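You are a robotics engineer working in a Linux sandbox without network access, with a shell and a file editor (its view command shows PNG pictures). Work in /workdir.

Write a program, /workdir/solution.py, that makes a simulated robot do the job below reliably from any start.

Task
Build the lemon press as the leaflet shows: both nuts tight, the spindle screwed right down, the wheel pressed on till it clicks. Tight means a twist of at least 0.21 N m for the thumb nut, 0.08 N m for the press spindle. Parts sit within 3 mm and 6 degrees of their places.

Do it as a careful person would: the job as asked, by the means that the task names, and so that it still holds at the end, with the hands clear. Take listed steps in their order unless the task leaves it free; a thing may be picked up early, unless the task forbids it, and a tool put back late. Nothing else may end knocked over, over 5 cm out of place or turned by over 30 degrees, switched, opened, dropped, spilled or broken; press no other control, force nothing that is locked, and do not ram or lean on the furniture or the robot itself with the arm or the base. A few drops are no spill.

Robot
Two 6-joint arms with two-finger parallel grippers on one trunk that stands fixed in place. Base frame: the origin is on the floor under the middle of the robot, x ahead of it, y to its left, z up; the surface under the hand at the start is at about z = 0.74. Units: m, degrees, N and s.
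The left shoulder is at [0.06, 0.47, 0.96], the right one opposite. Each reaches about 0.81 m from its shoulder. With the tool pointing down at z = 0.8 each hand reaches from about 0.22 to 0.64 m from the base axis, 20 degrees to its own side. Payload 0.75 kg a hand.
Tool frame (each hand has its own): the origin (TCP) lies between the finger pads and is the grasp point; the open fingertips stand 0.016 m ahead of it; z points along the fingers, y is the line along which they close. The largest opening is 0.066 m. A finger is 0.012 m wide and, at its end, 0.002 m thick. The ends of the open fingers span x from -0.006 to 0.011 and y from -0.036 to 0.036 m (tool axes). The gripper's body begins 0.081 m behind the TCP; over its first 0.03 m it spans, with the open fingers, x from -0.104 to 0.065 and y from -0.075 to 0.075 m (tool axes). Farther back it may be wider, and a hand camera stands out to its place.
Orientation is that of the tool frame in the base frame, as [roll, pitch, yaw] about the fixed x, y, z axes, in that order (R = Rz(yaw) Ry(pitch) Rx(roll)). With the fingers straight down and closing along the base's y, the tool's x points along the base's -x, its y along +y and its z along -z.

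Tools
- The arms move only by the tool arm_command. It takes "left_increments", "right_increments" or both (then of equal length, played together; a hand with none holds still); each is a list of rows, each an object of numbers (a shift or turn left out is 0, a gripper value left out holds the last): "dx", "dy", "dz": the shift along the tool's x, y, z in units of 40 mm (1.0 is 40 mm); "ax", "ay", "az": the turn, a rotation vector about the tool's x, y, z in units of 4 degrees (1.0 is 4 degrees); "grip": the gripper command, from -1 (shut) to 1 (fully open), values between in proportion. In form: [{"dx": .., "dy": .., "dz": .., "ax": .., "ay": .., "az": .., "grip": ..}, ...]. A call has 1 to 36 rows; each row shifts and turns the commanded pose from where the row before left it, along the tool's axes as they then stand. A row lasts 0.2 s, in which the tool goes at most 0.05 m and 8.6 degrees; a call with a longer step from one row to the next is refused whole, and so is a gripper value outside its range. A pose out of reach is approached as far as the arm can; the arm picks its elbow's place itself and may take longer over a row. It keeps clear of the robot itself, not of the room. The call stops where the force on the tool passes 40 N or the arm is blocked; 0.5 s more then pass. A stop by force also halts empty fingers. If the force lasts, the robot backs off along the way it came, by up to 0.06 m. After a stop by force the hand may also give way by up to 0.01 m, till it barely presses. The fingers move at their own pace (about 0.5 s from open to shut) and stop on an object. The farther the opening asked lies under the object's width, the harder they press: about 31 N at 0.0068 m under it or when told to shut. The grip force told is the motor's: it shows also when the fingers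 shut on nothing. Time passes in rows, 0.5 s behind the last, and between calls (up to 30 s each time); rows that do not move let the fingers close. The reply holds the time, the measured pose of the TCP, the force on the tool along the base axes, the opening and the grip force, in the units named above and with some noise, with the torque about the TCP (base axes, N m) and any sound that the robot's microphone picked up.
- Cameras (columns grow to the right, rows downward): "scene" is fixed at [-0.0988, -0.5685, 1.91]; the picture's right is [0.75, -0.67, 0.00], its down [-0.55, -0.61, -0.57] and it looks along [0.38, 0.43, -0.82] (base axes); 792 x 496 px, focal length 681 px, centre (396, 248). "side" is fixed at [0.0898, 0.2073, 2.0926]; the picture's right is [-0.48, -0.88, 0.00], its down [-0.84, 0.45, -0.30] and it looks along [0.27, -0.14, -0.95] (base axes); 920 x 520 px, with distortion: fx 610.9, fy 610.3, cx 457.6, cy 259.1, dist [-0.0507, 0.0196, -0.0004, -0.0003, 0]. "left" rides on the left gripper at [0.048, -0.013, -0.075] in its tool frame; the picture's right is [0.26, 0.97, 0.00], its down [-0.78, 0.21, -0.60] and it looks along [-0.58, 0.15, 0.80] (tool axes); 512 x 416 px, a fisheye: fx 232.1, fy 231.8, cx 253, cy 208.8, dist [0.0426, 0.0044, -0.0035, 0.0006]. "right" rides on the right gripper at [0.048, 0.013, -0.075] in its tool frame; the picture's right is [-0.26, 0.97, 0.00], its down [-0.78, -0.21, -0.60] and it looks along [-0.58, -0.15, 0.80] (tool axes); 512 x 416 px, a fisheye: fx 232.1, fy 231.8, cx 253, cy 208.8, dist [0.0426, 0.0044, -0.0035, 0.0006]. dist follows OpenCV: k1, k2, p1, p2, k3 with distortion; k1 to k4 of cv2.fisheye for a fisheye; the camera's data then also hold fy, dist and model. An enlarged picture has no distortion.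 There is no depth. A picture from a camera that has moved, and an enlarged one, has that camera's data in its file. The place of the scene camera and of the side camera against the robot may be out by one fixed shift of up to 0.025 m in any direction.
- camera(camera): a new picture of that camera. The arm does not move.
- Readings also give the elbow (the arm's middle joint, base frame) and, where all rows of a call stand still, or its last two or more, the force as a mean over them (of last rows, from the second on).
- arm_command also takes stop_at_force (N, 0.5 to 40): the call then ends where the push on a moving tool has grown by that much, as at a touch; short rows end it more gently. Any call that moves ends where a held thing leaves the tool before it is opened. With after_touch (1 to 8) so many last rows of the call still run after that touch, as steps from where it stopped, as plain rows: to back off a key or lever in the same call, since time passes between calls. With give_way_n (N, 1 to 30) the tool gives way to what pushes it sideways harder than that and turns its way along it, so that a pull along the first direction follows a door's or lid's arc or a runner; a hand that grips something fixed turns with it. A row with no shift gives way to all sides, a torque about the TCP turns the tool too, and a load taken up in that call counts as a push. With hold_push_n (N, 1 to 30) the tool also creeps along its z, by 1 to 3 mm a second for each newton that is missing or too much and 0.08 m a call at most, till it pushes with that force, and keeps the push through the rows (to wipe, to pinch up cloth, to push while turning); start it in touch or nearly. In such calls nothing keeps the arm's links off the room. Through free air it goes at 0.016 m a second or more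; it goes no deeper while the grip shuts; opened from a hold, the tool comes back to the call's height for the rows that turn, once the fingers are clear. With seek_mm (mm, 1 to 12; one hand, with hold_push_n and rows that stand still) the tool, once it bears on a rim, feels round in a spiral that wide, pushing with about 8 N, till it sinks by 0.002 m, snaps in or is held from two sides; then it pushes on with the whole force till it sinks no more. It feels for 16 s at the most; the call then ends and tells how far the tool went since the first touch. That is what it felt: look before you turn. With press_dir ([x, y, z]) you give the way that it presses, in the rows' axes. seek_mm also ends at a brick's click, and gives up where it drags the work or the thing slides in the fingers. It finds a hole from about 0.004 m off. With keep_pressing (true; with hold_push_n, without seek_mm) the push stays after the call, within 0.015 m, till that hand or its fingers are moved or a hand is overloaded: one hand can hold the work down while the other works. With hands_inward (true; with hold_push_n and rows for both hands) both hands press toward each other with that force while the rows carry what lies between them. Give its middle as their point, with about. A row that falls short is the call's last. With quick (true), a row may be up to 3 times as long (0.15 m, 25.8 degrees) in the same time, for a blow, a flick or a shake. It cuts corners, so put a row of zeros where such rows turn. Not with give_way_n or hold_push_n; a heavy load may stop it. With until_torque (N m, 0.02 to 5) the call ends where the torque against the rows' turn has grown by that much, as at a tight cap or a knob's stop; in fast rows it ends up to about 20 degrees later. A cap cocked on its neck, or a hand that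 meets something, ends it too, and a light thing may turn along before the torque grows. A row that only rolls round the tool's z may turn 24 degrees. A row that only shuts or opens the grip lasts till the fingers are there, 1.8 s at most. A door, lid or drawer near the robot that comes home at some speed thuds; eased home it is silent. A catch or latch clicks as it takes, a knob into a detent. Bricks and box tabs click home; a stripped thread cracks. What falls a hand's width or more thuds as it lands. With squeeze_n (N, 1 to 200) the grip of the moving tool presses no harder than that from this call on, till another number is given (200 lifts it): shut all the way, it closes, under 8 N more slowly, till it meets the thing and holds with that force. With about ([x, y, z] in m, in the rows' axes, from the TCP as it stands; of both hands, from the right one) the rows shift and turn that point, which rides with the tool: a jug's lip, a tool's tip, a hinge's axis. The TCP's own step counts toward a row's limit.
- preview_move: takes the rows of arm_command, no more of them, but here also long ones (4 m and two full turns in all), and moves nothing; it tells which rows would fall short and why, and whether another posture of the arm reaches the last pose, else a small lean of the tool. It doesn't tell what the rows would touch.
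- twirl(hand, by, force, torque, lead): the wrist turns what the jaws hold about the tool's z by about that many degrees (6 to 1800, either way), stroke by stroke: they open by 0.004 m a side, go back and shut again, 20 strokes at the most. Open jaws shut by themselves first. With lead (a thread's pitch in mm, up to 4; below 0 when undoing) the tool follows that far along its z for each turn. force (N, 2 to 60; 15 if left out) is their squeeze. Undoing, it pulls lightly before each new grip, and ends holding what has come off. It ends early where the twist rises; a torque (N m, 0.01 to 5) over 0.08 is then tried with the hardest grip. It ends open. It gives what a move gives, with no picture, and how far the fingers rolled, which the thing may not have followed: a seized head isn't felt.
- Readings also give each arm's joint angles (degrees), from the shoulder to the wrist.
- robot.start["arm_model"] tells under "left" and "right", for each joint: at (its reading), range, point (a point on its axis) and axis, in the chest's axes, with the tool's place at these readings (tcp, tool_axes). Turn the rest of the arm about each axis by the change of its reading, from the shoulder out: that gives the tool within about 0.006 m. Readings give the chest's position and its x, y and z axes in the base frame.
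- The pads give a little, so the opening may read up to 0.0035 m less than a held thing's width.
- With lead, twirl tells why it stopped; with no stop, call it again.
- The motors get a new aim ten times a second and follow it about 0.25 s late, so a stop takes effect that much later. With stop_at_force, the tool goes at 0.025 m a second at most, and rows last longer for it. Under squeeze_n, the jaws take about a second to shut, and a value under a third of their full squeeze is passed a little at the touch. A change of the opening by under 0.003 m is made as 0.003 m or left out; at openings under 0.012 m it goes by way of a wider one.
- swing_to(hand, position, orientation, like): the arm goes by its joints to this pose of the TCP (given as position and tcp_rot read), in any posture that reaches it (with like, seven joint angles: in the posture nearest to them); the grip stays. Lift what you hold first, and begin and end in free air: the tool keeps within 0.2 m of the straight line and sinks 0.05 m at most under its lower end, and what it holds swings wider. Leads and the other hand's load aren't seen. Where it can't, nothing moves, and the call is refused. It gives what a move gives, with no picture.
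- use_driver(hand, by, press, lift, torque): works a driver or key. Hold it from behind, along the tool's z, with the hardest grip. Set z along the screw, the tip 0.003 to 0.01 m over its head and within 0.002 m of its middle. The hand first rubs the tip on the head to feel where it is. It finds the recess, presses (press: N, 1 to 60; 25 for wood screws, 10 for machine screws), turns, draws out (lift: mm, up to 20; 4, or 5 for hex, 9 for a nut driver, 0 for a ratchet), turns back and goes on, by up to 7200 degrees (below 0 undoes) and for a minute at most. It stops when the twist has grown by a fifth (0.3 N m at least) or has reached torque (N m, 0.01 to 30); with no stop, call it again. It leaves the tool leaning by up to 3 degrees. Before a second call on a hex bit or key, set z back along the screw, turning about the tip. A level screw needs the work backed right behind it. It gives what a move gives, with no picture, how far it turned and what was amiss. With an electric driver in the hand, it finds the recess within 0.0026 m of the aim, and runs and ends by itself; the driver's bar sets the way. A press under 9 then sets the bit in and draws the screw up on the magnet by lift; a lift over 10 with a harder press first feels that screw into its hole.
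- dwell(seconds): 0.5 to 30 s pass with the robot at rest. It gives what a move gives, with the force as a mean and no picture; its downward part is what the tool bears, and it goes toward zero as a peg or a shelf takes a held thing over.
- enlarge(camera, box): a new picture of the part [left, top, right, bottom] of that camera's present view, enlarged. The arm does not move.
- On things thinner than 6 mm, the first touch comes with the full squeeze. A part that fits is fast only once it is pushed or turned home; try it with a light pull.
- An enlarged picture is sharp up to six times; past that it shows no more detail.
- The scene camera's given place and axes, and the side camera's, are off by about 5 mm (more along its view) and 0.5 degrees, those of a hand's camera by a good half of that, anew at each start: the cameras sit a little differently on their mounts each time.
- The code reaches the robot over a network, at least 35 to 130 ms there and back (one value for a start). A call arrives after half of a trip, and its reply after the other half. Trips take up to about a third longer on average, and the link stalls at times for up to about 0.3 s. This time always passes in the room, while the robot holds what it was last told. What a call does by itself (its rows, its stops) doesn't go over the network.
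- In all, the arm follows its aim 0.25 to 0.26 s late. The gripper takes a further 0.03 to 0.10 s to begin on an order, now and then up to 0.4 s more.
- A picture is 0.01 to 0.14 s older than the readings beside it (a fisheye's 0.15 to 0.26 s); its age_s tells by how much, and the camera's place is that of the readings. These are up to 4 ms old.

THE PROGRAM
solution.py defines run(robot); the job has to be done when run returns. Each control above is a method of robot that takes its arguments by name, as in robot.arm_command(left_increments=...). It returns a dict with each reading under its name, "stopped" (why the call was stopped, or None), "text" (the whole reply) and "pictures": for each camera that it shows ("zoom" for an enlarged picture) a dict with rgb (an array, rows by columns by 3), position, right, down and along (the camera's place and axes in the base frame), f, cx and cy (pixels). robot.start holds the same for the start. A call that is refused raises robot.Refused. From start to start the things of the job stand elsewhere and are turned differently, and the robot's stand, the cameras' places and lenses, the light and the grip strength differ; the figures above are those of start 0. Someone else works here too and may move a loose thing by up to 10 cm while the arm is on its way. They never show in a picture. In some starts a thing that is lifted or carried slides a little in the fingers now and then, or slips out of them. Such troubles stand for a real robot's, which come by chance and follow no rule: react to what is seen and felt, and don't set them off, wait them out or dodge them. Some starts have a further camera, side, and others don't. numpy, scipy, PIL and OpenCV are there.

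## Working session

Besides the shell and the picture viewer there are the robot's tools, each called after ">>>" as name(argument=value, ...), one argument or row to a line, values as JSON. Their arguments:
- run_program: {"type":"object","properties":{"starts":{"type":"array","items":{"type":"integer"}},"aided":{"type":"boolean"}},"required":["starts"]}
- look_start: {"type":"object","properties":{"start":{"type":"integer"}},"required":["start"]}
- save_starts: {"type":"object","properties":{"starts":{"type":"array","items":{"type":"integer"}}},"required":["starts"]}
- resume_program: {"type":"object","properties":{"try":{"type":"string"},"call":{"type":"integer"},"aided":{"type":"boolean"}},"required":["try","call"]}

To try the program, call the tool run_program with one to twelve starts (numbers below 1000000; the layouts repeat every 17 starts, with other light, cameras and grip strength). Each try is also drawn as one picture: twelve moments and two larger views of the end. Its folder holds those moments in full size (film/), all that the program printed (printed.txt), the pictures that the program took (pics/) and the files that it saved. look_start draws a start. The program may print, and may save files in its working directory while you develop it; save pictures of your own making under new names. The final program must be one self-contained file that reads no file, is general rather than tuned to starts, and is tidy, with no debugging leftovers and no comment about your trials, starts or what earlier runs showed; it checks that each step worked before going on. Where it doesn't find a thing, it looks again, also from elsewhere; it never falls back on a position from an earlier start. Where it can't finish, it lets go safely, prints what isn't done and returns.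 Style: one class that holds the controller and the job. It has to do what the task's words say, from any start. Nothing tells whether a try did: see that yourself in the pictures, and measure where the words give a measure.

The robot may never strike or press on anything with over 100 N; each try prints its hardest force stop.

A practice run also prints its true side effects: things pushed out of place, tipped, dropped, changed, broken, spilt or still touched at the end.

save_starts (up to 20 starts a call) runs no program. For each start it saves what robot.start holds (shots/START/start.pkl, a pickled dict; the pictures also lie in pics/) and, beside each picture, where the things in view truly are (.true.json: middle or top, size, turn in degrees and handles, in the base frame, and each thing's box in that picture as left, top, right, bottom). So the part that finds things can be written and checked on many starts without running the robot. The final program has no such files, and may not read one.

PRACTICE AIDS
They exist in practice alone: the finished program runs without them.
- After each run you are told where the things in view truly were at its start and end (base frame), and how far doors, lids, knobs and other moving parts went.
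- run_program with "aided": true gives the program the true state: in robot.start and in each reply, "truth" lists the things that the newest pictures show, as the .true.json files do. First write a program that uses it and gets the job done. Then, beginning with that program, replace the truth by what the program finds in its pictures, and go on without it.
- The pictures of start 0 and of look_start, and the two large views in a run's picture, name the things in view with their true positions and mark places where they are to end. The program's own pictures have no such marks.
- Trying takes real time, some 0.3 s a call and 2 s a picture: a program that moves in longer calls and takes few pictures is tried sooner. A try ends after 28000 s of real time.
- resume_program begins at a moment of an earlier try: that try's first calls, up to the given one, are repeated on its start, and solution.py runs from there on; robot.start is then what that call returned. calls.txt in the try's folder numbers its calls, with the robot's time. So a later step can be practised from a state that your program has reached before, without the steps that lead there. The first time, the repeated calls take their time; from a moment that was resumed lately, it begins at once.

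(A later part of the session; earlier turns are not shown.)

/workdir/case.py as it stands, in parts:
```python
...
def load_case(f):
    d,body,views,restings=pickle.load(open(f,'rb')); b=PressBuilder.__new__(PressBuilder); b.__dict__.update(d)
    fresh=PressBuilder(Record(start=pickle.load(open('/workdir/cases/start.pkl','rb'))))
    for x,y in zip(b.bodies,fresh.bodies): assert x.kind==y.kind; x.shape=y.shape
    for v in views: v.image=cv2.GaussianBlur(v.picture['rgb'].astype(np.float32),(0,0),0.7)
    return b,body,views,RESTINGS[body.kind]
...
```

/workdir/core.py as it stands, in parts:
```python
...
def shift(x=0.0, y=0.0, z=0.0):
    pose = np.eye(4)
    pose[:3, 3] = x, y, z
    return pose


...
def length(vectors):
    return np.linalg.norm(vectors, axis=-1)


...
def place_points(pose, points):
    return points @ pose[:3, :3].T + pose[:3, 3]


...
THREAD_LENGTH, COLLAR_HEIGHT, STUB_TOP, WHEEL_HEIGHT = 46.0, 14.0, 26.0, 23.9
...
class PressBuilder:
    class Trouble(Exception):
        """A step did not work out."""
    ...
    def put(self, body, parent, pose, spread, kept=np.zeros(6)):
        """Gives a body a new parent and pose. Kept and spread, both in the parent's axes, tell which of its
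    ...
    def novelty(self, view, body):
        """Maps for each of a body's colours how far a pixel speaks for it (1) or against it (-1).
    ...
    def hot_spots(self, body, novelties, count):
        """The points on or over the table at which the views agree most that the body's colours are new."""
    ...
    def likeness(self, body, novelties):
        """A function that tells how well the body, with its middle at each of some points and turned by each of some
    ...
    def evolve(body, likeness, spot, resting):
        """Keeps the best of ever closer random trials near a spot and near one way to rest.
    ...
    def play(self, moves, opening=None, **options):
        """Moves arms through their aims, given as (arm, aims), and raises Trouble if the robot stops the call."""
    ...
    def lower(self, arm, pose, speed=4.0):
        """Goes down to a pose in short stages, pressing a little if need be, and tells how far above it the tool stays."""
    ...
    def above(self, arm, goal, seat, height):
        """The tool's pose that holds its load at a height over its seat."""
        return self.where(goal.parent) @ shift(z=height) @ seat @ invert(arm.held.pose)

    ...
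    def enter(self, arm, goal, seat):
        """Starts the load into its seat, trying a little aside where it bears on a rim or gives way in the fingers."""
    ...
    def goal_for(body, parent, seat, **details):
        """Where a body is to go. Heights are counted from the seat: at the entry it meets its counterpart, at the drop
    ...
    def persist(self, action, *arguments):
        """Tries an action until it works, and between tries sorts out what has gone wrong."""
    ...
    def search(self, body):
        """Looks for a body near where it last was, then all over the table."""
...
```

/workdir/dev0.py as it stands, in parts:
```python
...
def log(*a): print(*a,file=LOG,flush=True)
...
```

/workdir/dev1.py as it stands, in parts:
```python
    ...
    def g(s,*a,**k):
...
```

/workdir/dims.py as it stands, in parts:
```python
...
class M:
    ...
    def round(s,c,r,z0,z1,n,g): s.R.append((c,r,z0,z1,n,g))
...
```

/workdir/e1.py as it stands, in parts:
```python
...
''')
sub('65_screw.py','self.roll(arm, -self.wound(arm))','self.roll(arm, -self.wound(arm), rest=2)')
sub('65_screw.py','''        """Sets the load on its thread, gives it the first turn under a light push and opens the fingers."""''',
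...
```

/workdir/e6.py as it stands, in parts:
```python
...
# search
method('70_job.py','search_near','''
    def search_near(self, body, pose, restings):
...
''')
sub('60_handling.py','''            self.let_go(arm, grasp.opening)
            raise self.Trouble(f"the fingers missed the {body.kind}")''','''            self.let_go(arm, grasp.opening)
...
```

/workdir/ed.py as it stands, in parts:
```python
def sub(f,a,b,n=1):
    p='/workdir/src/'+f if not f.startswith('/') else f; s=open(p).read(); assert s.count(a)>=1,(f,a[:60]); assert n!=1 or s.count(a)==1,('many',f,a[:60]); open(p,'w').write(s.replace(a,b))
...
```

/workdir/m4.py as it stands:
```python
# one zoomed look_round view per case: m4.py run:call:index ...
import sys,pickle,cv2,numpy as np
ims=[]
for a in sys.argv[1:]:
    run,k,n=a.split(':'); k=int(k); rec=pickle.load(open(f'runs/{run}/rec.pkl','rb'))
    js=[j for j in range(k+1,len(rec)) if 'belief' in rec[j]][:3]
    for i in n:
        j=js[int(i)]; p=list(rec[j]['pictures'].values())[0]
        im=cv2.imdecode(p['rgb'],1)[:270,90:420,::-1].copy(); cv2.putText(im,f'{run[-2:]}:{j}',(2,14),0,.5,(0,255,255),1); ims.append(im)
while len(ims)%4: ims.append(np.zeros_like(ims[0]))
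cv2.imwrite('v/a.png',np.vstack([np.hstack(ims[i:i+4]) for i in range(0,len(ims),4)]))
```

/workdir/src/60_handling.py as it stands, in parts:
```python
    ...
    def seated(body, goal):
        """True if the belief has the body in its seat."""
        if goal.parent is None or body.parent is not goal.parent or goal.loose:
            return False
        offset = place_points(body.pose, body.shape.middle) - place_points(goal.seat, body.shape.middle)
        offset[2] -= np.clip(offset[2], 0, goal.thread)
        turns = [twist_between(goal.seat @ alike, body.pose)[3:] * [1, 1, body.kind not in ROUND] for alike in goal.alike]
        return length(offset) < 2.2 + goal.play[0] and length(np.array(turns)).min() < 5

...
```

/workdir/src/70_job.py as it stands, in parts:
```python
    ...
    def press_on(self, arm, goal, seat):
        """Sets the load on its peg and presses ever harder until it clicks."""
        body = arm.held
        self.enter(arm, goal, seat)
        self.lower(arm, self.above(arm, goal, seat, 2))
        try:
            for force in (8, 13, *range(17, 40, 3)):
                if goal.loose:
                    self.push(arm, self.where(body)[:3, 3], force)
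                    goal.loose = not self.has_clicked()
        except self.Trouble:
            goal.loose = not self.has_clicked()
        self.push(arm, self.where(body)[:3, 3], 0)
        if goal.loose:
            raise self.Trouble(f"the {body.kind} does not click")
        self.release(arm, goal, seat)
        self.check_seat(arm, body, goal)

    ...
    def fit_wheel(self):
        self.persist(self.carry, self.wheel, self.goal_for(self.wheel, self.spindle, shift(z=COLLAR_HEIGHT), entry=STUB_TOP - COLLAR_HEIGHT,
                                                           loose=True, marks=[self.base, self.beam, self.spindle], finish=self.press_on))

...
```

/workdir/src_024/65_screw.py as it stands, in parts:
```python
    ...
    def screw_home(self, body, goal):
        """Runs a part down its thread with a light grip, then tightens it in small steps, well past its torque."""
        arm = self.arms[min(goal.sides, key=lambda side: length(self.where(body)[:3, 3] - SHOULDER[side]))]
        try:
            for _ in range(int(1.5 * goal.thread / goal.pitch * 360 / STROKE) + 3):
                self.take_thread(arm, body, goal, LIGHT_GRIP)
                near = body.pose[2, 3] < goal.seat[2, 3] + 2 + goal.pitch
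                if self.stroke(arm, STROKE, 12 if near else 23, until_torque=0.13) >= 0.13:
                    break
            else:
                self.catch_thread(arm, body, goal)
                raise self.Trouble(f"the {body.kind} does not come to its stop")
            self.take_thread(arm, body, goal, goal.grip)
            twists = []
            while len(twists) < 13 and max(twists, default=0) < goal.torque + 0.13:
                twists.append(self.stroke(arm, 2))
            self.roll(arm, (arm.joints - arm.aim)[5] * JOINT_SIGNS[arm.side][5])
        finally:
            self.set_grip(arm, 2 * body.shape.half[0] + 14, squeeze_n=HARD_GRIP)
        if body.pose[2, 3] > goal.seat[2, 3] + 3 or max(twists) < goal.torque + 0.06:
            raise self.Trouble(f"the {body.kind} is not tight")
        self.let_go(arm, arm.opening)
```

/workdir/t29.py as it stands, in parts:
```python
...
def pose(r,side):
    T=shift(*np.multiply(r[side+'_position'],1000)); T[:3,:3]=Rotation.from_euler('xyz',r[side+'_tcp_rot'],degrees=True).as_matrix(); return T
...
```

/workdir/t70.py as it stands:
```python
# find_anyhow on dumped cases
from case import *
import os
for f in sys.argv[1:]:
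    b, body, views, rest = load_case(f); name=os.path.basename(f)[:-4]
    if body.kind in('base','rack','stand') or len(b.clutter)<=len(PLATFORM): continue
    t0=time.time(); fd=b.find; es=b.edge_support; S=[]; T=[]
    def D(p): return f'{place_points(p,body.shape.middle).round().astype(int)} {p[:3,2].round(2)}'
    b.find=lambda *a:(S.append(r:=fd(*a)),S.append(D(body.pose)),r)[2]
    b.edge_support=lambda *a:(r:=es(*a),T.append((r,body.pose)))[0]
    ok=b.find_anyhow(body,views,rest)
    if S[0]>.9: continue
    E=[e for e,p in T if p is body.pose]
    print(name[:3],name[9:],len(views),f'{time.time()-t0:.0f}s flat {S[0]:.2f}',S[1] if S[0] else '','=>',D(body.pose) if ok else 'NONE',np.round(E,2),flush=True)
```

View /workdir/runs/026_start105/film.png

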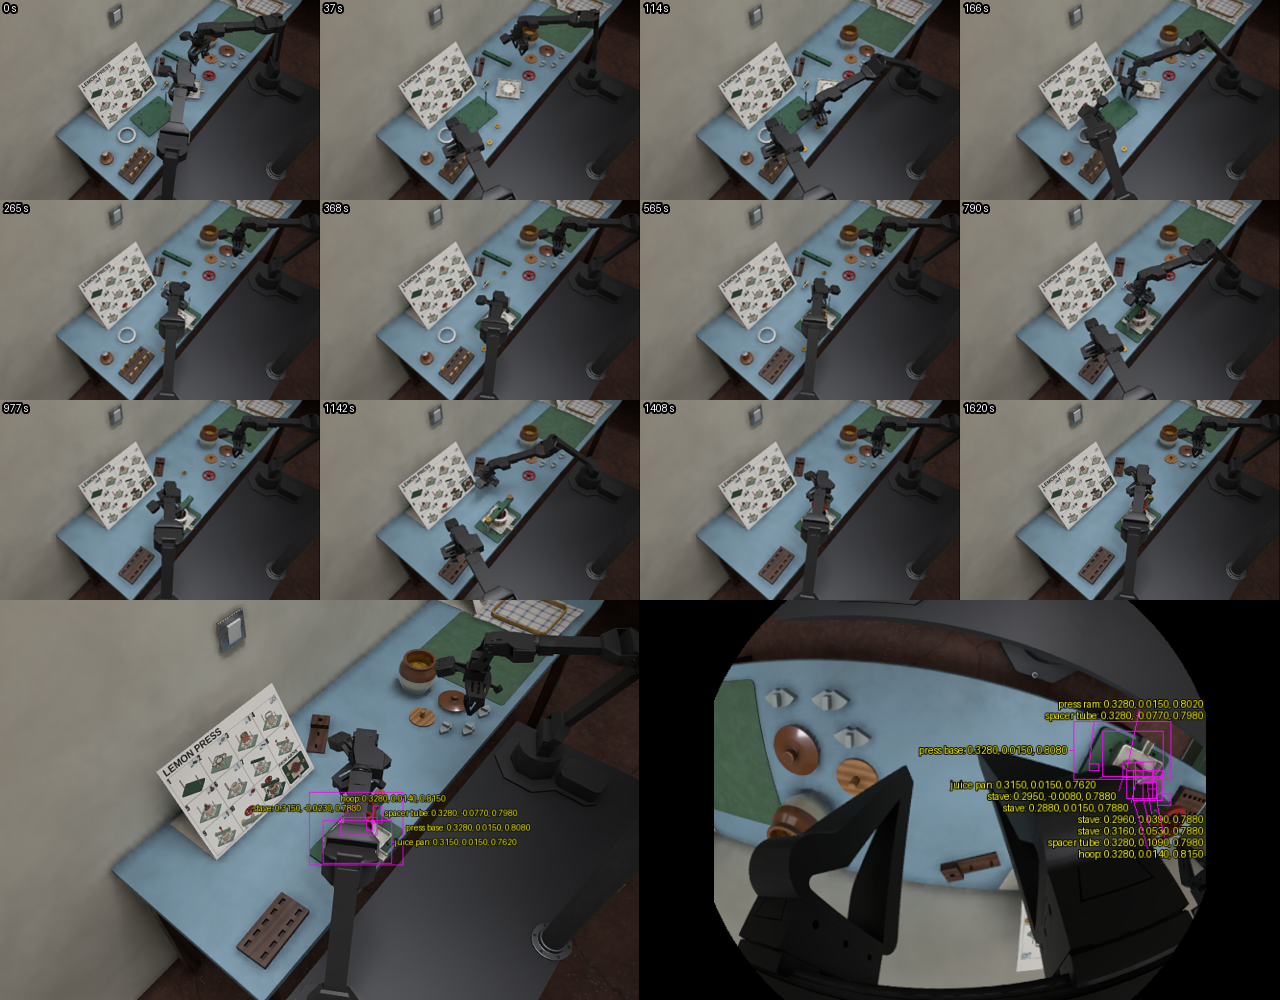

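```bash
cd /workdir && awk '/===== fit_spindle/{f=1} /===== fit_wheel/{f=0} f' runs/026_start105/log.txt | cut -c1-200 | tail -52; for d in runs/026_*; do echo $d $(awk '/===== fit_spindle/{f=1} /===== fit_wheel/{f=0} f' $d/log.txt | grep take_thread | sed 's/.* z \([0-9.]*\) .*/\1/' | tr '\n' ' ') '|' $(grep "heard: snap" $d/log.txt | head -1| sed 's/.*load//') '|' $(awk '/check_seat . wheel/{f=1} f' $d/log.txt | grep "confirm wheel" | head -1 | cut -c20-70); done
```

```text
 [820] set_grip L ->  open 27.0 f 12.1 
 [820] take_thread L spindle -> None z 143.8 tcp [ 0.1  0.2 17.6] cpu0.7
 [821] stroke L -> 0.01 wound 289 
 [822] set_grip L ->  open 41.9 f 0.0 
 [824] confirm base -> True [ 0.9  0.5  1.4  0.1 -0.2  0. ] [0.74, [0.68, 0.82, 0.37], 0.76] 
 [824] confirm spindle -> True [ 0.   0.1 -1.6 -0.   0.  -0. ] [0.86, [0.48, 0.76, 0.07]] 
 [828] settle L -> None miss [ 0.6  0.1 -0.3] n4 
 [829] set_grip L ->  open 27.0 f 12.5 
 [829] take_thread L spindle -> None z 142.2 tcp [-0.2 -0.1 17.2] cpu0.8
 [830] stroke L -> 0.00 wound 289 
 [831] set_grip L ->  open 41.9 f 0.2 
 [833] confirm base -> True [ 0.8  0.4  1.5  0.1 -0.2 -0. ] [0.77, [0.68, 0.82, 0.36]] 
 [833] confirm spindle -> True [ 0.   0.2 -1.  -0.  -0.   0. ] [0.83, [0.44, 0.76, 0.07]] 
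 [837] settle L -> None miss [ 0.6 -0.   1.7] n4 
 [838] set_grip L ->  open 26.8 f 12.4 
 [838] take_thread L spindle -> None z 141.3 tcp [ 1.6 -0.4 19.2] cpu0.9
 [839] stroke L -> 0.02 wound 288 
 [840] set_grip L ->  open 41.6 f 0.0 
 [842] confirm base -> True [ 0.7  0.2  1.3  0.1 -0.2  0.1] [0.74, [0.68, 0.8, 0.4], 0.73] 
 [842] confirm spindle -> True [-0.1  0.  -1.9 -0.   0.   0. ] [0.83, [0.42, 0.76, 0.05]] 
 [845] settle L -> None miss [-0.1  0.1  0.8] n3 
 [846] set_grip L ->  open 27.0 f 12.4 
 [846] take_thread L spindle -> None z 139.5 tcp [-0.3 -0.2 18.3] 
 [847] stroke L -> 0.03 wound 289 
 [848] set_grip L ->  open 41.9 f 0.0 
 [850] confirm base -> True [ 0.7  0.4  1.3  0.1 -0.2  0. ] [0.69, [0.7, 0.82, 0.39], 0.71] 
 [850] confirm spindle -> True [ 0.   0.  -1.2 -0.   0.  -0. ] [0.89, [0.48, 0.76, 0.04]] 
 [853] settle L -> None miss [-0.1 -0.   0.9] n3 
 [854] set_grip L ->  open 27.0 f 11.8 
 [854] take_thread L spindle -> None z 138.3 tcp [-0.2 -0.3 18. ] 
 [855] stroke L -> 0.13 wound 146 
 [856] set_grip L ->  open 42.1 f 0.0 
 [859] confirm base -> True [ 0.8  0.1  1.5  0.1 -0.2 -0. ] [0.72, [0.69, 0.83, 0.34], 0.73] 
 [859] confirm spindle -> True [-0.1 -0.  -0.7  0.   0.   0. ] [0.91, [0.41, 0.75, 0.03]] 
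 [863] settle L -> None miss [-0.4  0.   2.2] n4 
 [864] set_grip L ->  open 26.8 f 11.3 
 [864] take_thread L spindle -> None z 137.6 tcp [-0.4 -0.1 19.9] cpu0.7
 [865] stroke L -> 0.14 wound -0 
 [866] stroke L -> 0.16 wound 2 
 [867] stroke L -> 0.15 wound 4 
 [868] stroke L -> 0.11 wound 6 
 [869] stroke L -> 0.13 wound 8 
 [870] stroke L -> 0.10 wound 10 
 [871] stroke L -> 0.15 wound 12 
 [872] stroke L -> 0.11 wound 14 
 [873] stroke L -> 0.10 wound 16 
 [874] stroke L -> 0.18 wound 18 
 [875] stroke L -> 0.16 wound 20 
 [876] stroke L -> 0.19 wound 22 
 [877] stroke L -> 0.18 wound 24 
 [879] set_grip L ->  open 41.9 f 0.0 
 [880] set_grip L ->  open 41.9 f 0.2 
runs/026_start100 148.6 146.9 145.8 144.3 142.8 141.5 140.2 139.9 | [ 0.4 0.2 154.4 150. -0.9 -0.1] heard: snap | el -> True [-0.1 -0.5 0.5 0.3 0.3 -0. ] [0.89, [
runs/026_start101 149.6 148.3 146.5 145.2 143.7 144.4 141.7 140.9 | [ -0.4 0.1 155.2 134.7 -0.4 0. ] heard: snap | el -> True [-0. 0.1 -0.4 -0.2 0.1 0. ] [0.84, [
runs/026_start102 148.3 146.6 145.8 144.5 142.8 141.8 140.3 139.4 | [ 0.3 -0.1 153.1 -149.9 -0.6 -1. ] heard: snap | el -> True [-0.3 -0.3 0.9 0.2 0. -0. ] [0.82, [
runs/026_start103 149.6 149.3 148.0 146.4 144.9 144.2 142.6 142.1 | [ -0.3 0.3 154.9 119.5 -0.2 -0.1] heard: snap | el -> True [ 0.4 0.8 -1.4 -0.2 0.2 -0. ] [0.83, [
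runs/026_start104 148.5 147.0 145.6 144.3 143.2 141.8 140.7 140.1 | [ -0. 0.1 154.7 165.2 -0.5 0.2] heard: snap | el -> True [ 0.4 -0.3 0.4 0.2 0.6 -0. ] [0.79, [
runs/026_start105 146.8 145.2 143.8 142.2 141.3 139.5 138.3 137.6 | [ -0.5 -0.1 154. 135.3 -0.7 0.1] heard: snap | el -> True [ 0. 0.1 2.9 0.1 -0. 0. ] [0.83, [
runs/026_start106 152.1 150.3 148.5 147.0 145.2 143.3 142.8 141.6 | [ 0. 0.3 154.4 164.2 0.9 -0.1] heard: snap | eel -> True [-0. -0. -0.6 0.6 -0.1 0. ] [0.8, [
runs/026_start107 149.1 147.3 145.8 145.1 144.4 142.6 141.1 140.1 | [ 0.1 0.7 155.5 165.3 -0.1 -0.3] heard: snap | el -> True [ 0.3 -0.5 0.1 0.3 0.2 -0. ] [0.82, [
runs/026_start108 149.5 148.1 147.1 145.4 144.5 142.5 141.4 140.5 | [ 1.1 -0.3 154.7 149.9 0.7 -0. ] heard: snap | el -> True [-0.6 -0. 0.3 -0.3 0.2 0. ] [0.84, [
runs/026_start99 149.0 147.7 146.2 145.4 143.2 142.6 141.6 140.6 | [ 0. 0. 154.3 89.9 -0.2 0. ] heard: snap | el -> True [-0.3 0.3 -0.4 0.1 -0.4 -0. ] [0.84, [
```

```bash
cd /workdir && for s in 104 105 107; do echo == $s; awk '/===== fit_beam/{f=1} /===== fit_nuts/{f=0} f' runs/026_start$s/log.txt | grep -v "confirm \(base\|pan\|tube\)" | cut -c1-130 | sed -n '13,44p'; done
```

```text
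== 104
[526] travel R -> None miss [-0.2 -0.  -1.8] n1 cpu2.5
[527] confirm beam -> True [-0.1  0.  -0.   0.  -0.1  0. ] [0.95, [0.61, 0.89, 0.11]] 
[527 t813]> put_in R . [  0.    0.  103.8 180.    0.    0. ]
 [527 t813]> line_up R . [  0.    0.  103.8 180.    0.    0. ] (0,0)
  [529] confirm beam -> True [-0.3  0.   0.3 -0.1  0.2  0.1] [0.96, [0.61, 0.89, 0.1]] 
  [529] settle R -> None miss [-0.3 -0.1  0.9] n0 
 [530] lower R -> 1.08 miss [0.1 0.3 1.1] n1 
 [531] confirm beam -> True [ 0.2  0.  -0.2  0.1 -0.2 -0.1] [0.98, [0.61, 0.89, 0.11]] 
 [533] lower R -> 19.80 miss [ 0.5  0.4 19.8] n2 
 TROUBLE put_in the beam sticks on its way in
[534 t821]> recover
 [535] confirm beam -> True [-0.1  0.   0.1  0.   0.5 -0. ] [0.94, [0.61, 0.89, 0.11]] 
[535] plan beam -> <right cost 0.20 tilt 14/15 carry>  
[536] travel R -> None miss [-0.8 -0.6 -9.5] n1 cpu0.6
[537] confirm beam -> True [ 0.1 -0.  -0.1  0.  -0.  -0. ] [0.97, [0.62, 0.89, 0.11]] 
[537 t824]> put_in R . [  0.    0.  103.8 180.    0.    0. ]
 [537 t824]> line_up R . [  0.    0.  103.8 180.    0.    0. ] (0,0)
  [539] confirm beam -> True [ 0.  0.  0. -0. -0.  0.] [0.97, [0.62, 0.89, 0.11]] 
  [542] settle R -> None miss [ 0.4 -0.2 -0.4] n3 
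 [543] lower R -> -2.02 miss [-0.4 -0.4 -2. ] n1 
 [544] confirm beam -> True [-0.   0.  -0.   0.1 -0.  -0. ] [0.98, [0.62, 0.89, 0.11]] 
 [546] lower R -> 1.43 miss [-0.   0.3  1.4] n2 
 [547] set_grip R ->  open 39.8 f 0.0 
 [548 t837]> check_seat R beam .
  [549] confirm beam -> True [ 0.3 -0.4 -1.  -0.5 -0.2  0. ] [0.93, [0.83, 0.86, 0.16]] 
  [549] confirm beam -> True [-0.1 -0.2 -0.4 -0.   0.  -0. ] [0.94, [0.83, 0.86, 0.16]] 
== 105
[511] travel R -> None miss [-2.5 -2.3 -4.6] n1 cpu2.9
[512] confirm beam -> True [ 0.1 -0.1  0.1 -0.1  0.2  0.1] [0.91, [0.66, 0.86, 0.15]] 
[512 t772]> put_in R . [  0.    0.  103.8   0.    0.    0. ]
 [512 t772]> line_up R . [  0.    0.  103.8   0.    0.    0. ] (0,0)
  [514] confirm beam -> True [-0.1 -0.  -0.   0.1 -0.1 -0. ] [0.91, [0.65, 0.86, 0.16]] 
  [516] settle R -> None miss [0.2 0.  0.2] n2 
 [517] lower R -> -2.38 miss [ 0.6 -0.  -2.4] n1 
 [518] confirm beam -> True [-0.  -0.   0.  -0.1  0.4 -0. ] [0.88, [0.66, 0.86, 0.16]] 
 [521] lower R -> 10.96 miss [ 0.2  1.7 11. ] n3 
 TROUBLE put_in the beam sticks on its way in
[522 t784]> recover
 [523] confirm beam -> True [ 0.3 -0.  -0.1  0.4 -5.2  0.3] [0.63, [0.64, 0.71, 0.22], 0.9, [0.63, 0.86, 0.17]] cpu0.8
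[523] plan beam -> <right cost 0.02 tilt 3/5 carry>  
[524] travel R -> None miss [-0.8 -1.6 -8.8] n1 
[525] confirm beam -> True [ 0.  -0.  -0.  -0.3 -0.  -0. ] [0.92, [0.64, 0.87, 0.16]] 
[525 t787]> put_in R . [  0.    0.  103.8   0.    0.    0. ]
 [525 t787]> line_up R . [  0.    0.  103.8   0.    0.    0. ] (0,0)
  [527] confirm beam -> True [-0.  -0.  -0.  -0.2  0.1  0. ] [0.88, [0.64, 0.86, 0.15]] 
  [531] settle R -> None miss [ 0.1  1.5 -0.6] n4 
 [532] lower R -> -0.54 miss [-0.2 -0.2 -0.5] n1 
 [533] confirm beam -> True [ 0.  -0.  -0.  -0.1 -0.2 -0. ] [0.93, [0.65, 0.87, 0.17]] 
 [535] lower R -> 0.34 miss [0.5 0.5 0.3] n2 
 [536] set_grip R ->  open 39.8 f 0.0 
 [537 t800]> check_seat R beam .
  [538] confirm beam -> True [ 0.1 -0.4 -0.5 -0.3  0.1 -0.2] [0.92, [0.84, 0.88, 0.24]] 
  [538] confirm beam -> True [ 0.2 -0.4 -0.2  0.   0.  -0.1] [0.93, [0.84, 0.88, 0.24]] 
== 107
[517] travel R -> None miss [-1.2  0.  -5.8] n1 cpu1.8
[518] confirm beam -> True [-0.1  0.  -0.2  0.1  0.1  0. ] [0.99, [0.59, 0.87, 0.13]] 
[519] travel R -> None miss [-0.6 -0.2 -4.6] n1 
[519 t786]> put_in R . [  0.    0.  103.8   0.    0.    0. ]
 [519 t786]> line_up R . [  0.    0.  103.8   0.    0.    0. ] (0,0)
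  [521] confirm beam -> True [-0.  0. -0. -0.  0.  0.] [0.91, [0.58, 0.87, 0.17]] 
  [524] settle R -> None miss [ 0.2 -0.5 -0.1] n3 
 [525] lower R -> -4.38 miss [ 1.  -1.4 -4.4] n1 
 [526] confirm beam -> True [ 0.2  0.   0.2 -0.  -0.2  0. ] [0.99, [0.59, 0.87, 0.17]] 
 [528] lower R -> 19.63 miss [ 1.1  0.3 19.6] n2 
 TROUBLE put_in the beam sticks on its way in
[529 t798]> recover
 [530] confirm beam -> True [-0.2  0.  -0.2  0.1 -0.4  0.1] [0.99, [0.58, 0.87, 0.2]] 
[530] plan beam -> <right cost 0.20 tilt 14/15 carry>  
[531] travel R -> None miss [-1.3 -0.8 -8.8] n1 
[532] confirm beam -> True [-0.1  0.  -0.1  0.1  0.   0. ] [0.99, [0.59, 0.87, 0.15]] 
[533] travel R -> None miss [ 0.6 -1.5 -5.5] n1 
[533 t803]> put_in R . [  0.    0.  103.8   0.    0.    0. ]
 [533 t803]> line_up R . [  0.    0.  103.8   0.    0.    0. ] (0,0)
  [535] confirm beam -> True [ 0.1  0.   0.1 -0.  -0.  -0. ] [0.94, [0.58, 0.87, 0.18]] 
  [539] settle R -> None miss [-0.1 -0.9 -3.2] n4 
 [540] lower R -> -2.56 miss [-0.3 -0.4 -2.6] n1 
 [541] confirm beam -> True [-0.1  0.  -0.1 -0.  -0.1  0. ] [0.99, [0.58, 0.88, 0.18]] 
 [543] lower R -> 1.49 miss [ 0.5 -0.   1.5] n2 
 [544] set_grip R ->  open 39.8 f 0.1 
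 [545 t816]> check_seat R beam .
  [546] confirm beam -> True [ 0.   0.6 -0.5  0.4  0.3  0.1] [0.94, [0.83, 0.88, 0.21]] 
  [546] confirm beam -> True [ 0.2  0.4 -0.2  0.   0.1  0.1] [0.94, [0.83, 0.88, 0.23]] 
```

```bash
cd /workdir && cat > t76.py <<'EOF'
import glob,re,numpy as np
Z={'nut':[],'spindle':[]};T={'nut':[],'spindle':[]}
for d in sorted(glob.glob('runs/02[0-6]_start*')):
    L=open(d+'/log.txt').read().split('\n'); cur=None
    for i,l in enumerate(L):
        m=re.search(r'take_thread . (\w+) -> None z ([\d.]+)',l)
        if m and i+2<len(L) and 'stroke' in L[i+1] and re.search(r'wound -?[0-4] ',L[i+1]) :
            tw=[]; j=i+1
            while 'stroke' in L[j]: tw.append(float(re.search(r'-> (-?[\d.]+)',L[j]).group(1))); j+=1
            Z[m.group(1)].append(float(m.group(2))); T[m.group(1)].append(max(tw))
for k in Z: print(k,len(Z[k]),np.percentile(Z[k],[0,2,10,50,90,98,100]).round(1),np.percentile(T[k],[0,2,10,50,90,100]).round(2))
EOF
python3 t76.py
```

```text
nut 69 [121.2 121.6 124.1 125.1 125.4 125.5 125.6] [0.03 0.08 0.34 0.35 0.39 0.42]
spindle 28 [137.6 138.5 139.4 140.6 141.8 142.1 142.2] [0.17 0.18 0.19 0.21 0.23 0.29]
```

```bash
cd /workdir && python3 - <<'EOF'
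from ed import *
sub('65_screw.py','''        if body.pose[2, 3] > goal.seat[2, 3] + 3 or max(twists) < goal.torque + 0.06:
            raise self.Trouble(f"the {body.kind} is not tight")
''','''        if body.pose[2, 3] > goal.seat[2, 3] + 4 or max(twists) < goal.torque + 0.06:
            raise self.Trouble(f"the {body.kind} is not tight")
        self.put(body, goal.parent, goal.seat, [0.2, 0.2, 0.5, 0.2, 0.2, 0])
''')
sub('70_job.py','''        body = arm.held
        self.enter(arm, goal, seat)
        self.lower(arm, self.above(arm, goal, seat, 2))''','''        body, goal.loose = arm.held, True
        self.enter(arm, goal, seat)
        self.lower(arm, self.above(arm, goal, seat, 2))''')
sub('70_job.py','''        self.persist(self.carry, self.wheel, self.goal_for(self.wheel, self.spindle, shift(z=COLLAR_HEIGHT), entry=STUB_TOP - COLLAR_HEIGHT,
                                                           loose=True, marks=[self.base, self.beam, self.spindle], finish=self.press_on))''',
'''        goal = self.goal_for(self.wheel, self.spindle, shift(z=COLLAR_HEIGHT), entry=STUB_TOP - COLLAR_HEIGHT, loose=True,
                             marks=[self.base, self.beam, self.spindle], play=[1.5, 1.5, 1, 1, 1, 0], finish=self.press_on)
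        self.persist(self.carry, self.wheel, goal)''')
EOF
cat > t77.py <<'EOF'
# margins of the vision checks, mined from the logs
import glob,re,numpy as np,collections,ast,sys
np.set_printoptions(precision=2,suppress=True,linewidth=200)
D=collections.defaultdict(list)
for d in sorted(sum((glob.glob(f'runs/{p}_start*') for p in sys.argv[1:]),[])):
    L=open(d+'/log.txt').read().split('\n'); ctx=None; held=None
    for i,l in enumerate(L):
        m=re.search(r'> (\w+) [LR] (\w+)?',l)
        if m and '->' not in l: ctx=(m.group(1),m.group(2)); first=set()
        m=re.search(r'confirm (\w+) -> (\w+) \[(.*?)\] (\[.*\])',l)
        if m and ctx:
            k=m.group(1); tw=np.array(m.group(3).split(),float); o=ast.literal_eval(m.group(4))
            sh=max([x for x in o if not isinstance(x,list)],default=0); col=max([x[1] for x in o if isinstance(x,list)],default=np.nan)
            if ctx[0]=='check_seat' and ctx[1]==k and k not in first: first.add(k); D['seat',k].append((np.linalg.norm(tw[:3]),np.linalg.norm(tw[3:]),sh,col,m.group(2)=='True',d[5:]))
            elif ctx[0]=='close_in' and ctx[1]==k: D['close',k].append((np.linalg.norm(tw[:3]),np.linalg.norm(tw[3:]),sh,col,m.group(2)=='True',d[5:]))
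            elif ctx[0]=='line_up': D['line',k].append((np.linalg.norm(tw[:3]),np.linalg.norm(tw[3:]),sh,col,m.group(2)=='True',d[5:]))
for k in sorted(D):
    a=np.array([x[:5] for x in D[k]],float); ok=a[:,4]>0
    print(k,len(a),'fail',int((~ok).sum()),'move',np.percentile(a[ok,0],[50,90,99,100]).round(1),'turn',np.percentile(a[ok,1],[90,100]).round(1),'share',np.percentile(a[ok,2],[0,2,10,50]),'col',np.nanpercentile(a[ok,3],[0,2,10,50]))
EOF
python3 t77.py 021 022 023 024 026
```

```text
('close', 'base') 388 fail 0 move [1.  2.1 3.2 9.2] turn [0.4 1.1] share [0.66 0.74 0.78 0.84] col [0.72 0.76 0.79 0.83]
('close', 'beam') 172 fail 40 move [0.4 0.8 1.3 2.3] turn [0.6 2.4] share [0.89 0.92 0.97 1.  ] col [0.79 0.83 0.84 0.89]
('close', 'hoop') 331 fail 112 move [0.6 1.9 3.1 5.5] turn [1.  6.2] share [0.57 0.69 0.79 0.88] col [0.71 0.79 0.83 0.88]
('close', 'nut') 850 fail 104 move [ 0.5  1.4  3.1 19.4] turn [0.6 1.5] share [0.65 0.72 0.82 0.92] col [0.64 0.71 0.75 0.89]
('close', 'pan') 255 fail 28 move [0.5 1.3 3.3 6.6] turn [0.6 1.8] share [0.73 0.76 0.81 0.89] col [0.5  0.52 0.57 0.66]
('close', 'ram') 236 fail 42 move [0.4 1.8 2.8 6.5] turn [0.5 3.6] share [0.69 0.75 0.8  0.87] col [0.71 0.75 0.78 0.86]
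('close', 'spindle') 275 fail 29 move [ 0.5  2.  13.3 26.2] turn [ 1.3 17.1] share [0.55 0.57 0.7  0.83] col [0.64 0.68 0.76 0.84]
('close', 'stave') 2041 fail 94 move [ 0.2  0.5  2.1 21.7] turn [ 0.8 27.2] share [0.57 0.68 0.75 0.87] col [0.27 0.78 0.83 0.89]
('close', 'tube') 409 fail 70 move [ 0.4  1.   4.7 26. ] turn [ 0.6 15.7] share [0.57 0.69 0.84 0.92] col [0.49 0.6  0.63 0.76]
('close', 'wheel') 124 fail 6 move [0.3 1.3 2.2 2.2] turn [0.8 1.2] share [0.79 0.79 0.8  0.86] col [0.59 0.66 0.71 0.78]
('line', 'base') 1557 fail 26 move [0.4 0.9 1.7 2.5] turn [0.1 0.3] share [0.67 0.76 0.82 0.92] col [0.27 0.27 0.64 0.75]
('line', 'beam') 207 fail 0 move [0.1 0.4 0.6 1.3] turn [0.4 5.2] share [0.64 0.72 0.79 0.94] col [0.47 0.52 0.61 0.83]
('line', 'hoop') 153 fail 11 move [0.1 0.3 0.5 0.6] turn [0.3 0.6] share [0.58 0.79 0.82 0.9 ] col [0.8  0.82 0.83 0.87]
('line', 'nut') 714 fail 4 move [0.7 1.2 1.9 7.4] turn [0.4 1.5] share [0.57 0.77 0.87 0.94] col [0.27 0.73 0.77 0.88]
('line', 'pan') 869 fail 32 move [0.2 0.5 1.  2.8] turn [0.1 2.4] share [0.55 0.62 0.76 0.85] col [0.27 0.51 0.57 0.7 ]
('line', 'ram') 117 fail 0 move [0.3 1.5 2.8 4.9] turn [2.3 5.4] share [0.58 0.71 0.76 0.82] col [0.68 0.69 0.72 0.79]
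('line', 'spindle') 277 fail 28 move [0.9 1.8 4.  8.2] turn [0.4 7.4] share [0.56 0.67 0.76 0.86] col [0.39 0.43 0.7  0.76]
('line', 'stave') 1024 fail 4 move [0.2 0.8 1.4 3.2] turn [1.3 5.7] share [0.66 0.77 0.81 0.89] col [0.69 0.77 0.83 0.89]
('line', 'tube') 215 fail 92 move [0.1 0.2 0.7 0.8] turn [0.2 1. ] share [0.8  0.87 0.9  0.96] col [0.52 0.56 0.63 0.87]
('line', 'wheel') 67 fail 0 move [0.  0.1 0.6 0.9] turn [ 0.2 10.8] share [0.8  0.8  0.83 0.88] col [0.59 0.61 0.65 0.72]
('seat', 'beam') 27 fail 0 move [1.  1.5 1.8 1.9] turn [0.8 1.1] share [0.89 0.89 0.9  0.94] col [0.77 0.8  0.85 0.87]
('seat', 'hoop') 41 fail 0 move [1.3 2.2 2.9 3. ] turn [1.2 1.6] share [0.75 0.77 0.79 0.82] col [0.8  0.81 0.85 0.9 ]
('seat', 'nut') 95 fail 0 move [1.6 2.6 4.1 4.1] turn [0.2 0.4] share [0.66 0.77 0.82 0.89] col [0.82 0.86 0.89 0.9 ]
('seat', 'pan') 53 fail 0 move [1.  1.4 2.3 2.6] turn [0.5 0.8] share [0.79 0.8  0.82 0.88] col [0.6  0.61 0.63 0.7 ]
('seat', 'ram') 39 fail 0 move [1.8 2.4 2.8 2.9] turn [1.5 2.2] share [0.61 0.66 0.79 0.88] col [0.47 0.49 0.56 0.66]
('seat', 'spindle') 5 fail 0 move [1.4 4.1 5.5 5.7] turn [3.2 4.2] share [0.78 0.78 0.79 0.87] col [0.84 0.84 0.85 0.87]
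('seat', 'stave') 464 fail 0 move [ 0.6  1.   1.7 12.1] turn [1.1 6.2] share [0.61 0.66 0.7  0.76] col [0.8  0.84 0.87 0.91]
('seat', 'tube') 62 fail 0 move [0.6 1.  1.9 2.6] turn [0.8 1.2] share [0.81 0.82 0.83 0.89] col [0.53 0.53 0.57 0.66]
('seat', 'wheel') 28 fail 0 move [1.2 3.2 3.4 3.4] turn [0.6 1.4] share [0.72 0.75 0.8  0.83] col [0.68 0.7  0.72 0.76]
```

```bash
cd /workdir && python3 - <<'EOF'
from ed import *
sub('60_handling.py','length(offset) < 2.2 + goal.play[0] and','length(offset) < 2.2 + 1.5 * goal.play[0] and')
sub('70_job.py','play=[1.5, 1.5, 1, 1, 1, 0]','play=[1, 1, 1, 1, 1, 0]')
EOF
export OMP_NUM_THREADS=1; python3 build.py; python3 t70.py cases/024_start90_spindle_847.pkl cases/024_start92_tube_590.pkl cases/024_start93_tube_599.pkl cases/024_start94_beam_532.pkl cases/024_start96_hoop_519.pkl; python3 m4.py 024_start90:840:012 024_start92:583:012 024_start94:525:012 024_start96:512:012
```

```text
024 90_spindle_847 3 8s flat 0.00  => NONE []
024 92_tube_590 3 6s flat 0.00  => NONE []
024 93_tube_599 3 6s flat 0.00  => NONE []
024 94_beam_532 3 3s flat 0.00  => NONE []
024 96_hoop_519 3 3s flat 0.00  => NONE []
```

View /workdir/v/a.png

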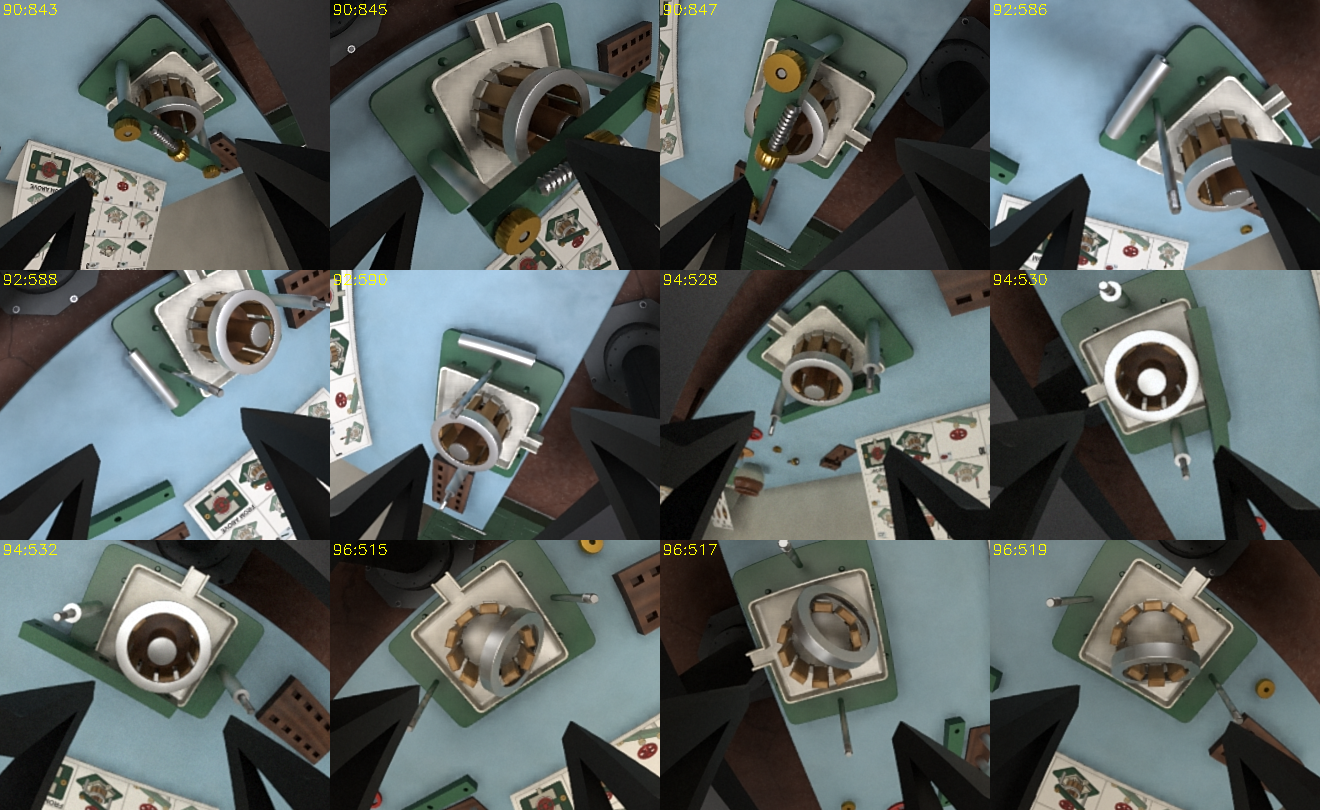

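```bash
cd /workdir && export OMP_NUM_THREADS=1; cat > t78.py <<'EOF'
from case import *
import os
rows=[]
for f in sys.argv[1:]:
    b, body, views, rest = load_case(f); print(f)
    nov=[b.novelty(v,body) for v in views]; lk=b.likeness(body,nov); cl=cKDTree(b.clutter[:,:2])
    for spot in b.hot_spots(body,nov,4):
        print(' spot',spot,[(round(float(g[0]),2),place_points(g[1],body.shape.middle).round().astype(int).tolist(),g[1][:3,2].round(1).tolist(),int(cl.query(place_points(g[1],body.shape.middle)[:2])[0])) for g in (b.evolve(body,lk,spot,r) for r,_ in rest)])
    rows.append(np.hstack([np.uint8(127+127*np.max(list(n.maps.values()),axis=0))[:300,60:450] for n in nov]))
cv2.imwrite('v/a.png',np.vstack(rows))
EOF
python3 t78.py cases/024_start90_spindle_847.pkl cases/024_start92_tube_590.pkl cases/024_start94_beam_532.pkl cases/024_start96_hoop_519.pkl
```

```text
cases/024_start90_spindle_847.pkl
 spot [246.  25. 745.] [(0.14, [235, 6, 757], [-0.7, -0.6, 0.4], 50), (-0.04, [241, 12, 775], [-0.3, -0.3, 0.9], 56)]
 spot [341.  35. 865.] [(0.18, [328, -4, 874], [0.1, 1.0, 0.3], 142), (0.16, [333, 13, 859], [-0.0, 0.2, 1.0], 148)]
 spot [396. 150. 889.] [(0.76, [428, 191, 885], [0.9, 0.2, 0.4], 168), (0.79, [428, 197, 892], [0.2, -0.3, 0.9], 168)]
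 spot [346. 160. 889.] [(0.38, [357, 218, 874], [0.6, -0.8, 0.1], 172), (0.49, [345, 221, 874], [-0.0, -0.1, 1.0], 160)]
cases/024_start92_tube_590.pkl
 spot [ 621. -115.  757.] [(0.69, [614, -94, 767], [-0.5, 0.7, 0.5], 30), (0.85, [634, -92, 750], [0.0, 1.0, 0.0], 11)]
 spot [606. -10. 769.] [(0.62, [613, -10, 768], [-0.5, 0.7, 0.5], 31), (0.47, [623, 36, 755], [-0.2, 1.0, 0.1], 21)]
 spot [591. -65. 781.] [(0.66, [615, -92, 768], [-0.5, 0.7, 0.5], 29), (0.83, [630, -89, 752], [-0.0, 1.0, 0.1], 13)]
 spot [286.  15. 769.] [(-0.12, [295, 12, 783], [0.1, -0.5, 0.9], 110), (0.42, [241, -62, 759], [-0.2, 1.0, -0.0], 55)]
cases/024_start94_beam_532.pkl
 spot [383. -90. 805.] [(-0.05, [389, -41, 792], [-0.2, -0.1, 1.0], 204)]
 spot [408.  40. 793.] [(-0.02, [394, -47, 786], [-0.1, -0.1, 1.0], 208)]
 spot [238. 335. 853.] [(-0.02, [253, 398, 772], [0.2, -0.0, 1.0], 67)]
 spot [353. 370. 841.] [(-0.0, [328, 370, 751], [-0.0, -0.0, 1.0], 143)]
cases/024_start96_hoop_519.pkl
 spot [626. 155. 757.] [(0.34, [674, 149, 752], [0.0, -0.1, 1.0], 3)]
 spot [626.  55. 757.] [(0.31, [674, 82, 765], [-0.3, -0.1, 0.9], 2)]
 spot [626. 215. 757.] [(0.24, [674, 166, 751], [0.0, 0.0, 1.0], 2)]
 spot [626.  -5. 757.] [(0.15, [656, 32, 786], [-0.4, 0.2, 0.9], 3)]
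```

View /workdir/v/a.png

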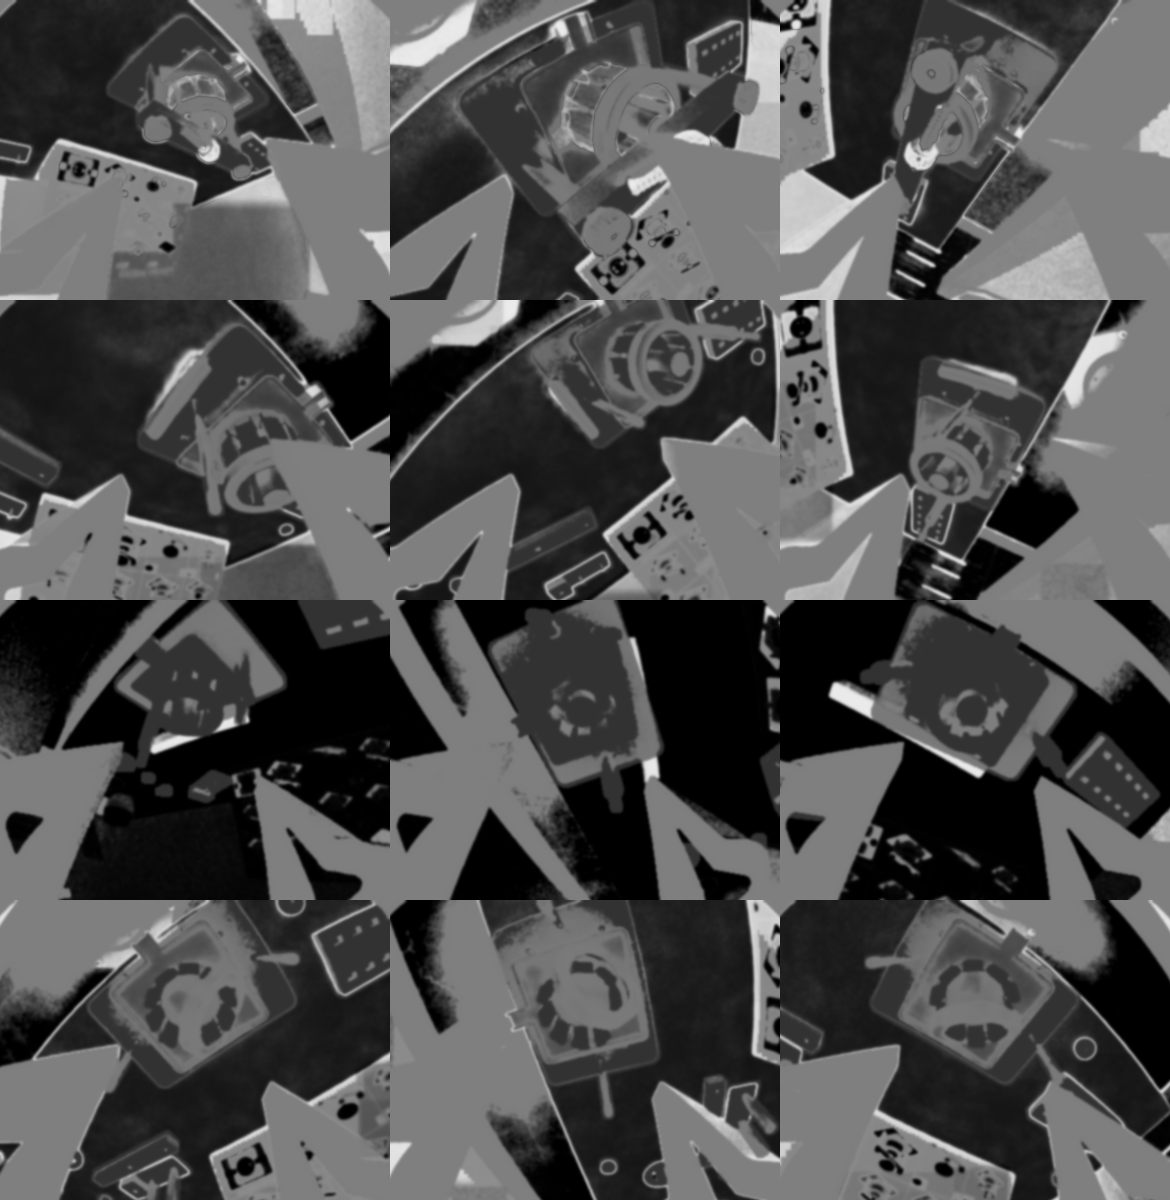

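```bash
cd /workdir && export OMP_NUM_THREADS=1; ls cases/0*.pkl | grep -v "nut\|base\|rack\|stand" > v/list.txt; wc -l v/list.txt; (python3 t70.py $(head -45 v/list.txt) > v/f0a.txt 2>&1 & python3 t70.py $(tail -n +46 v/list.txt) > v/f0b.txt 2>&1; wait); cat v/f0a.txt v/f0b.txt > v/f0.txt; cat v/f0.txt
```

```text
85 v/list.txt
Still running in the background as job /tmp/bash_jobs.1000/dbd5931e8fee (pid 8721).
```

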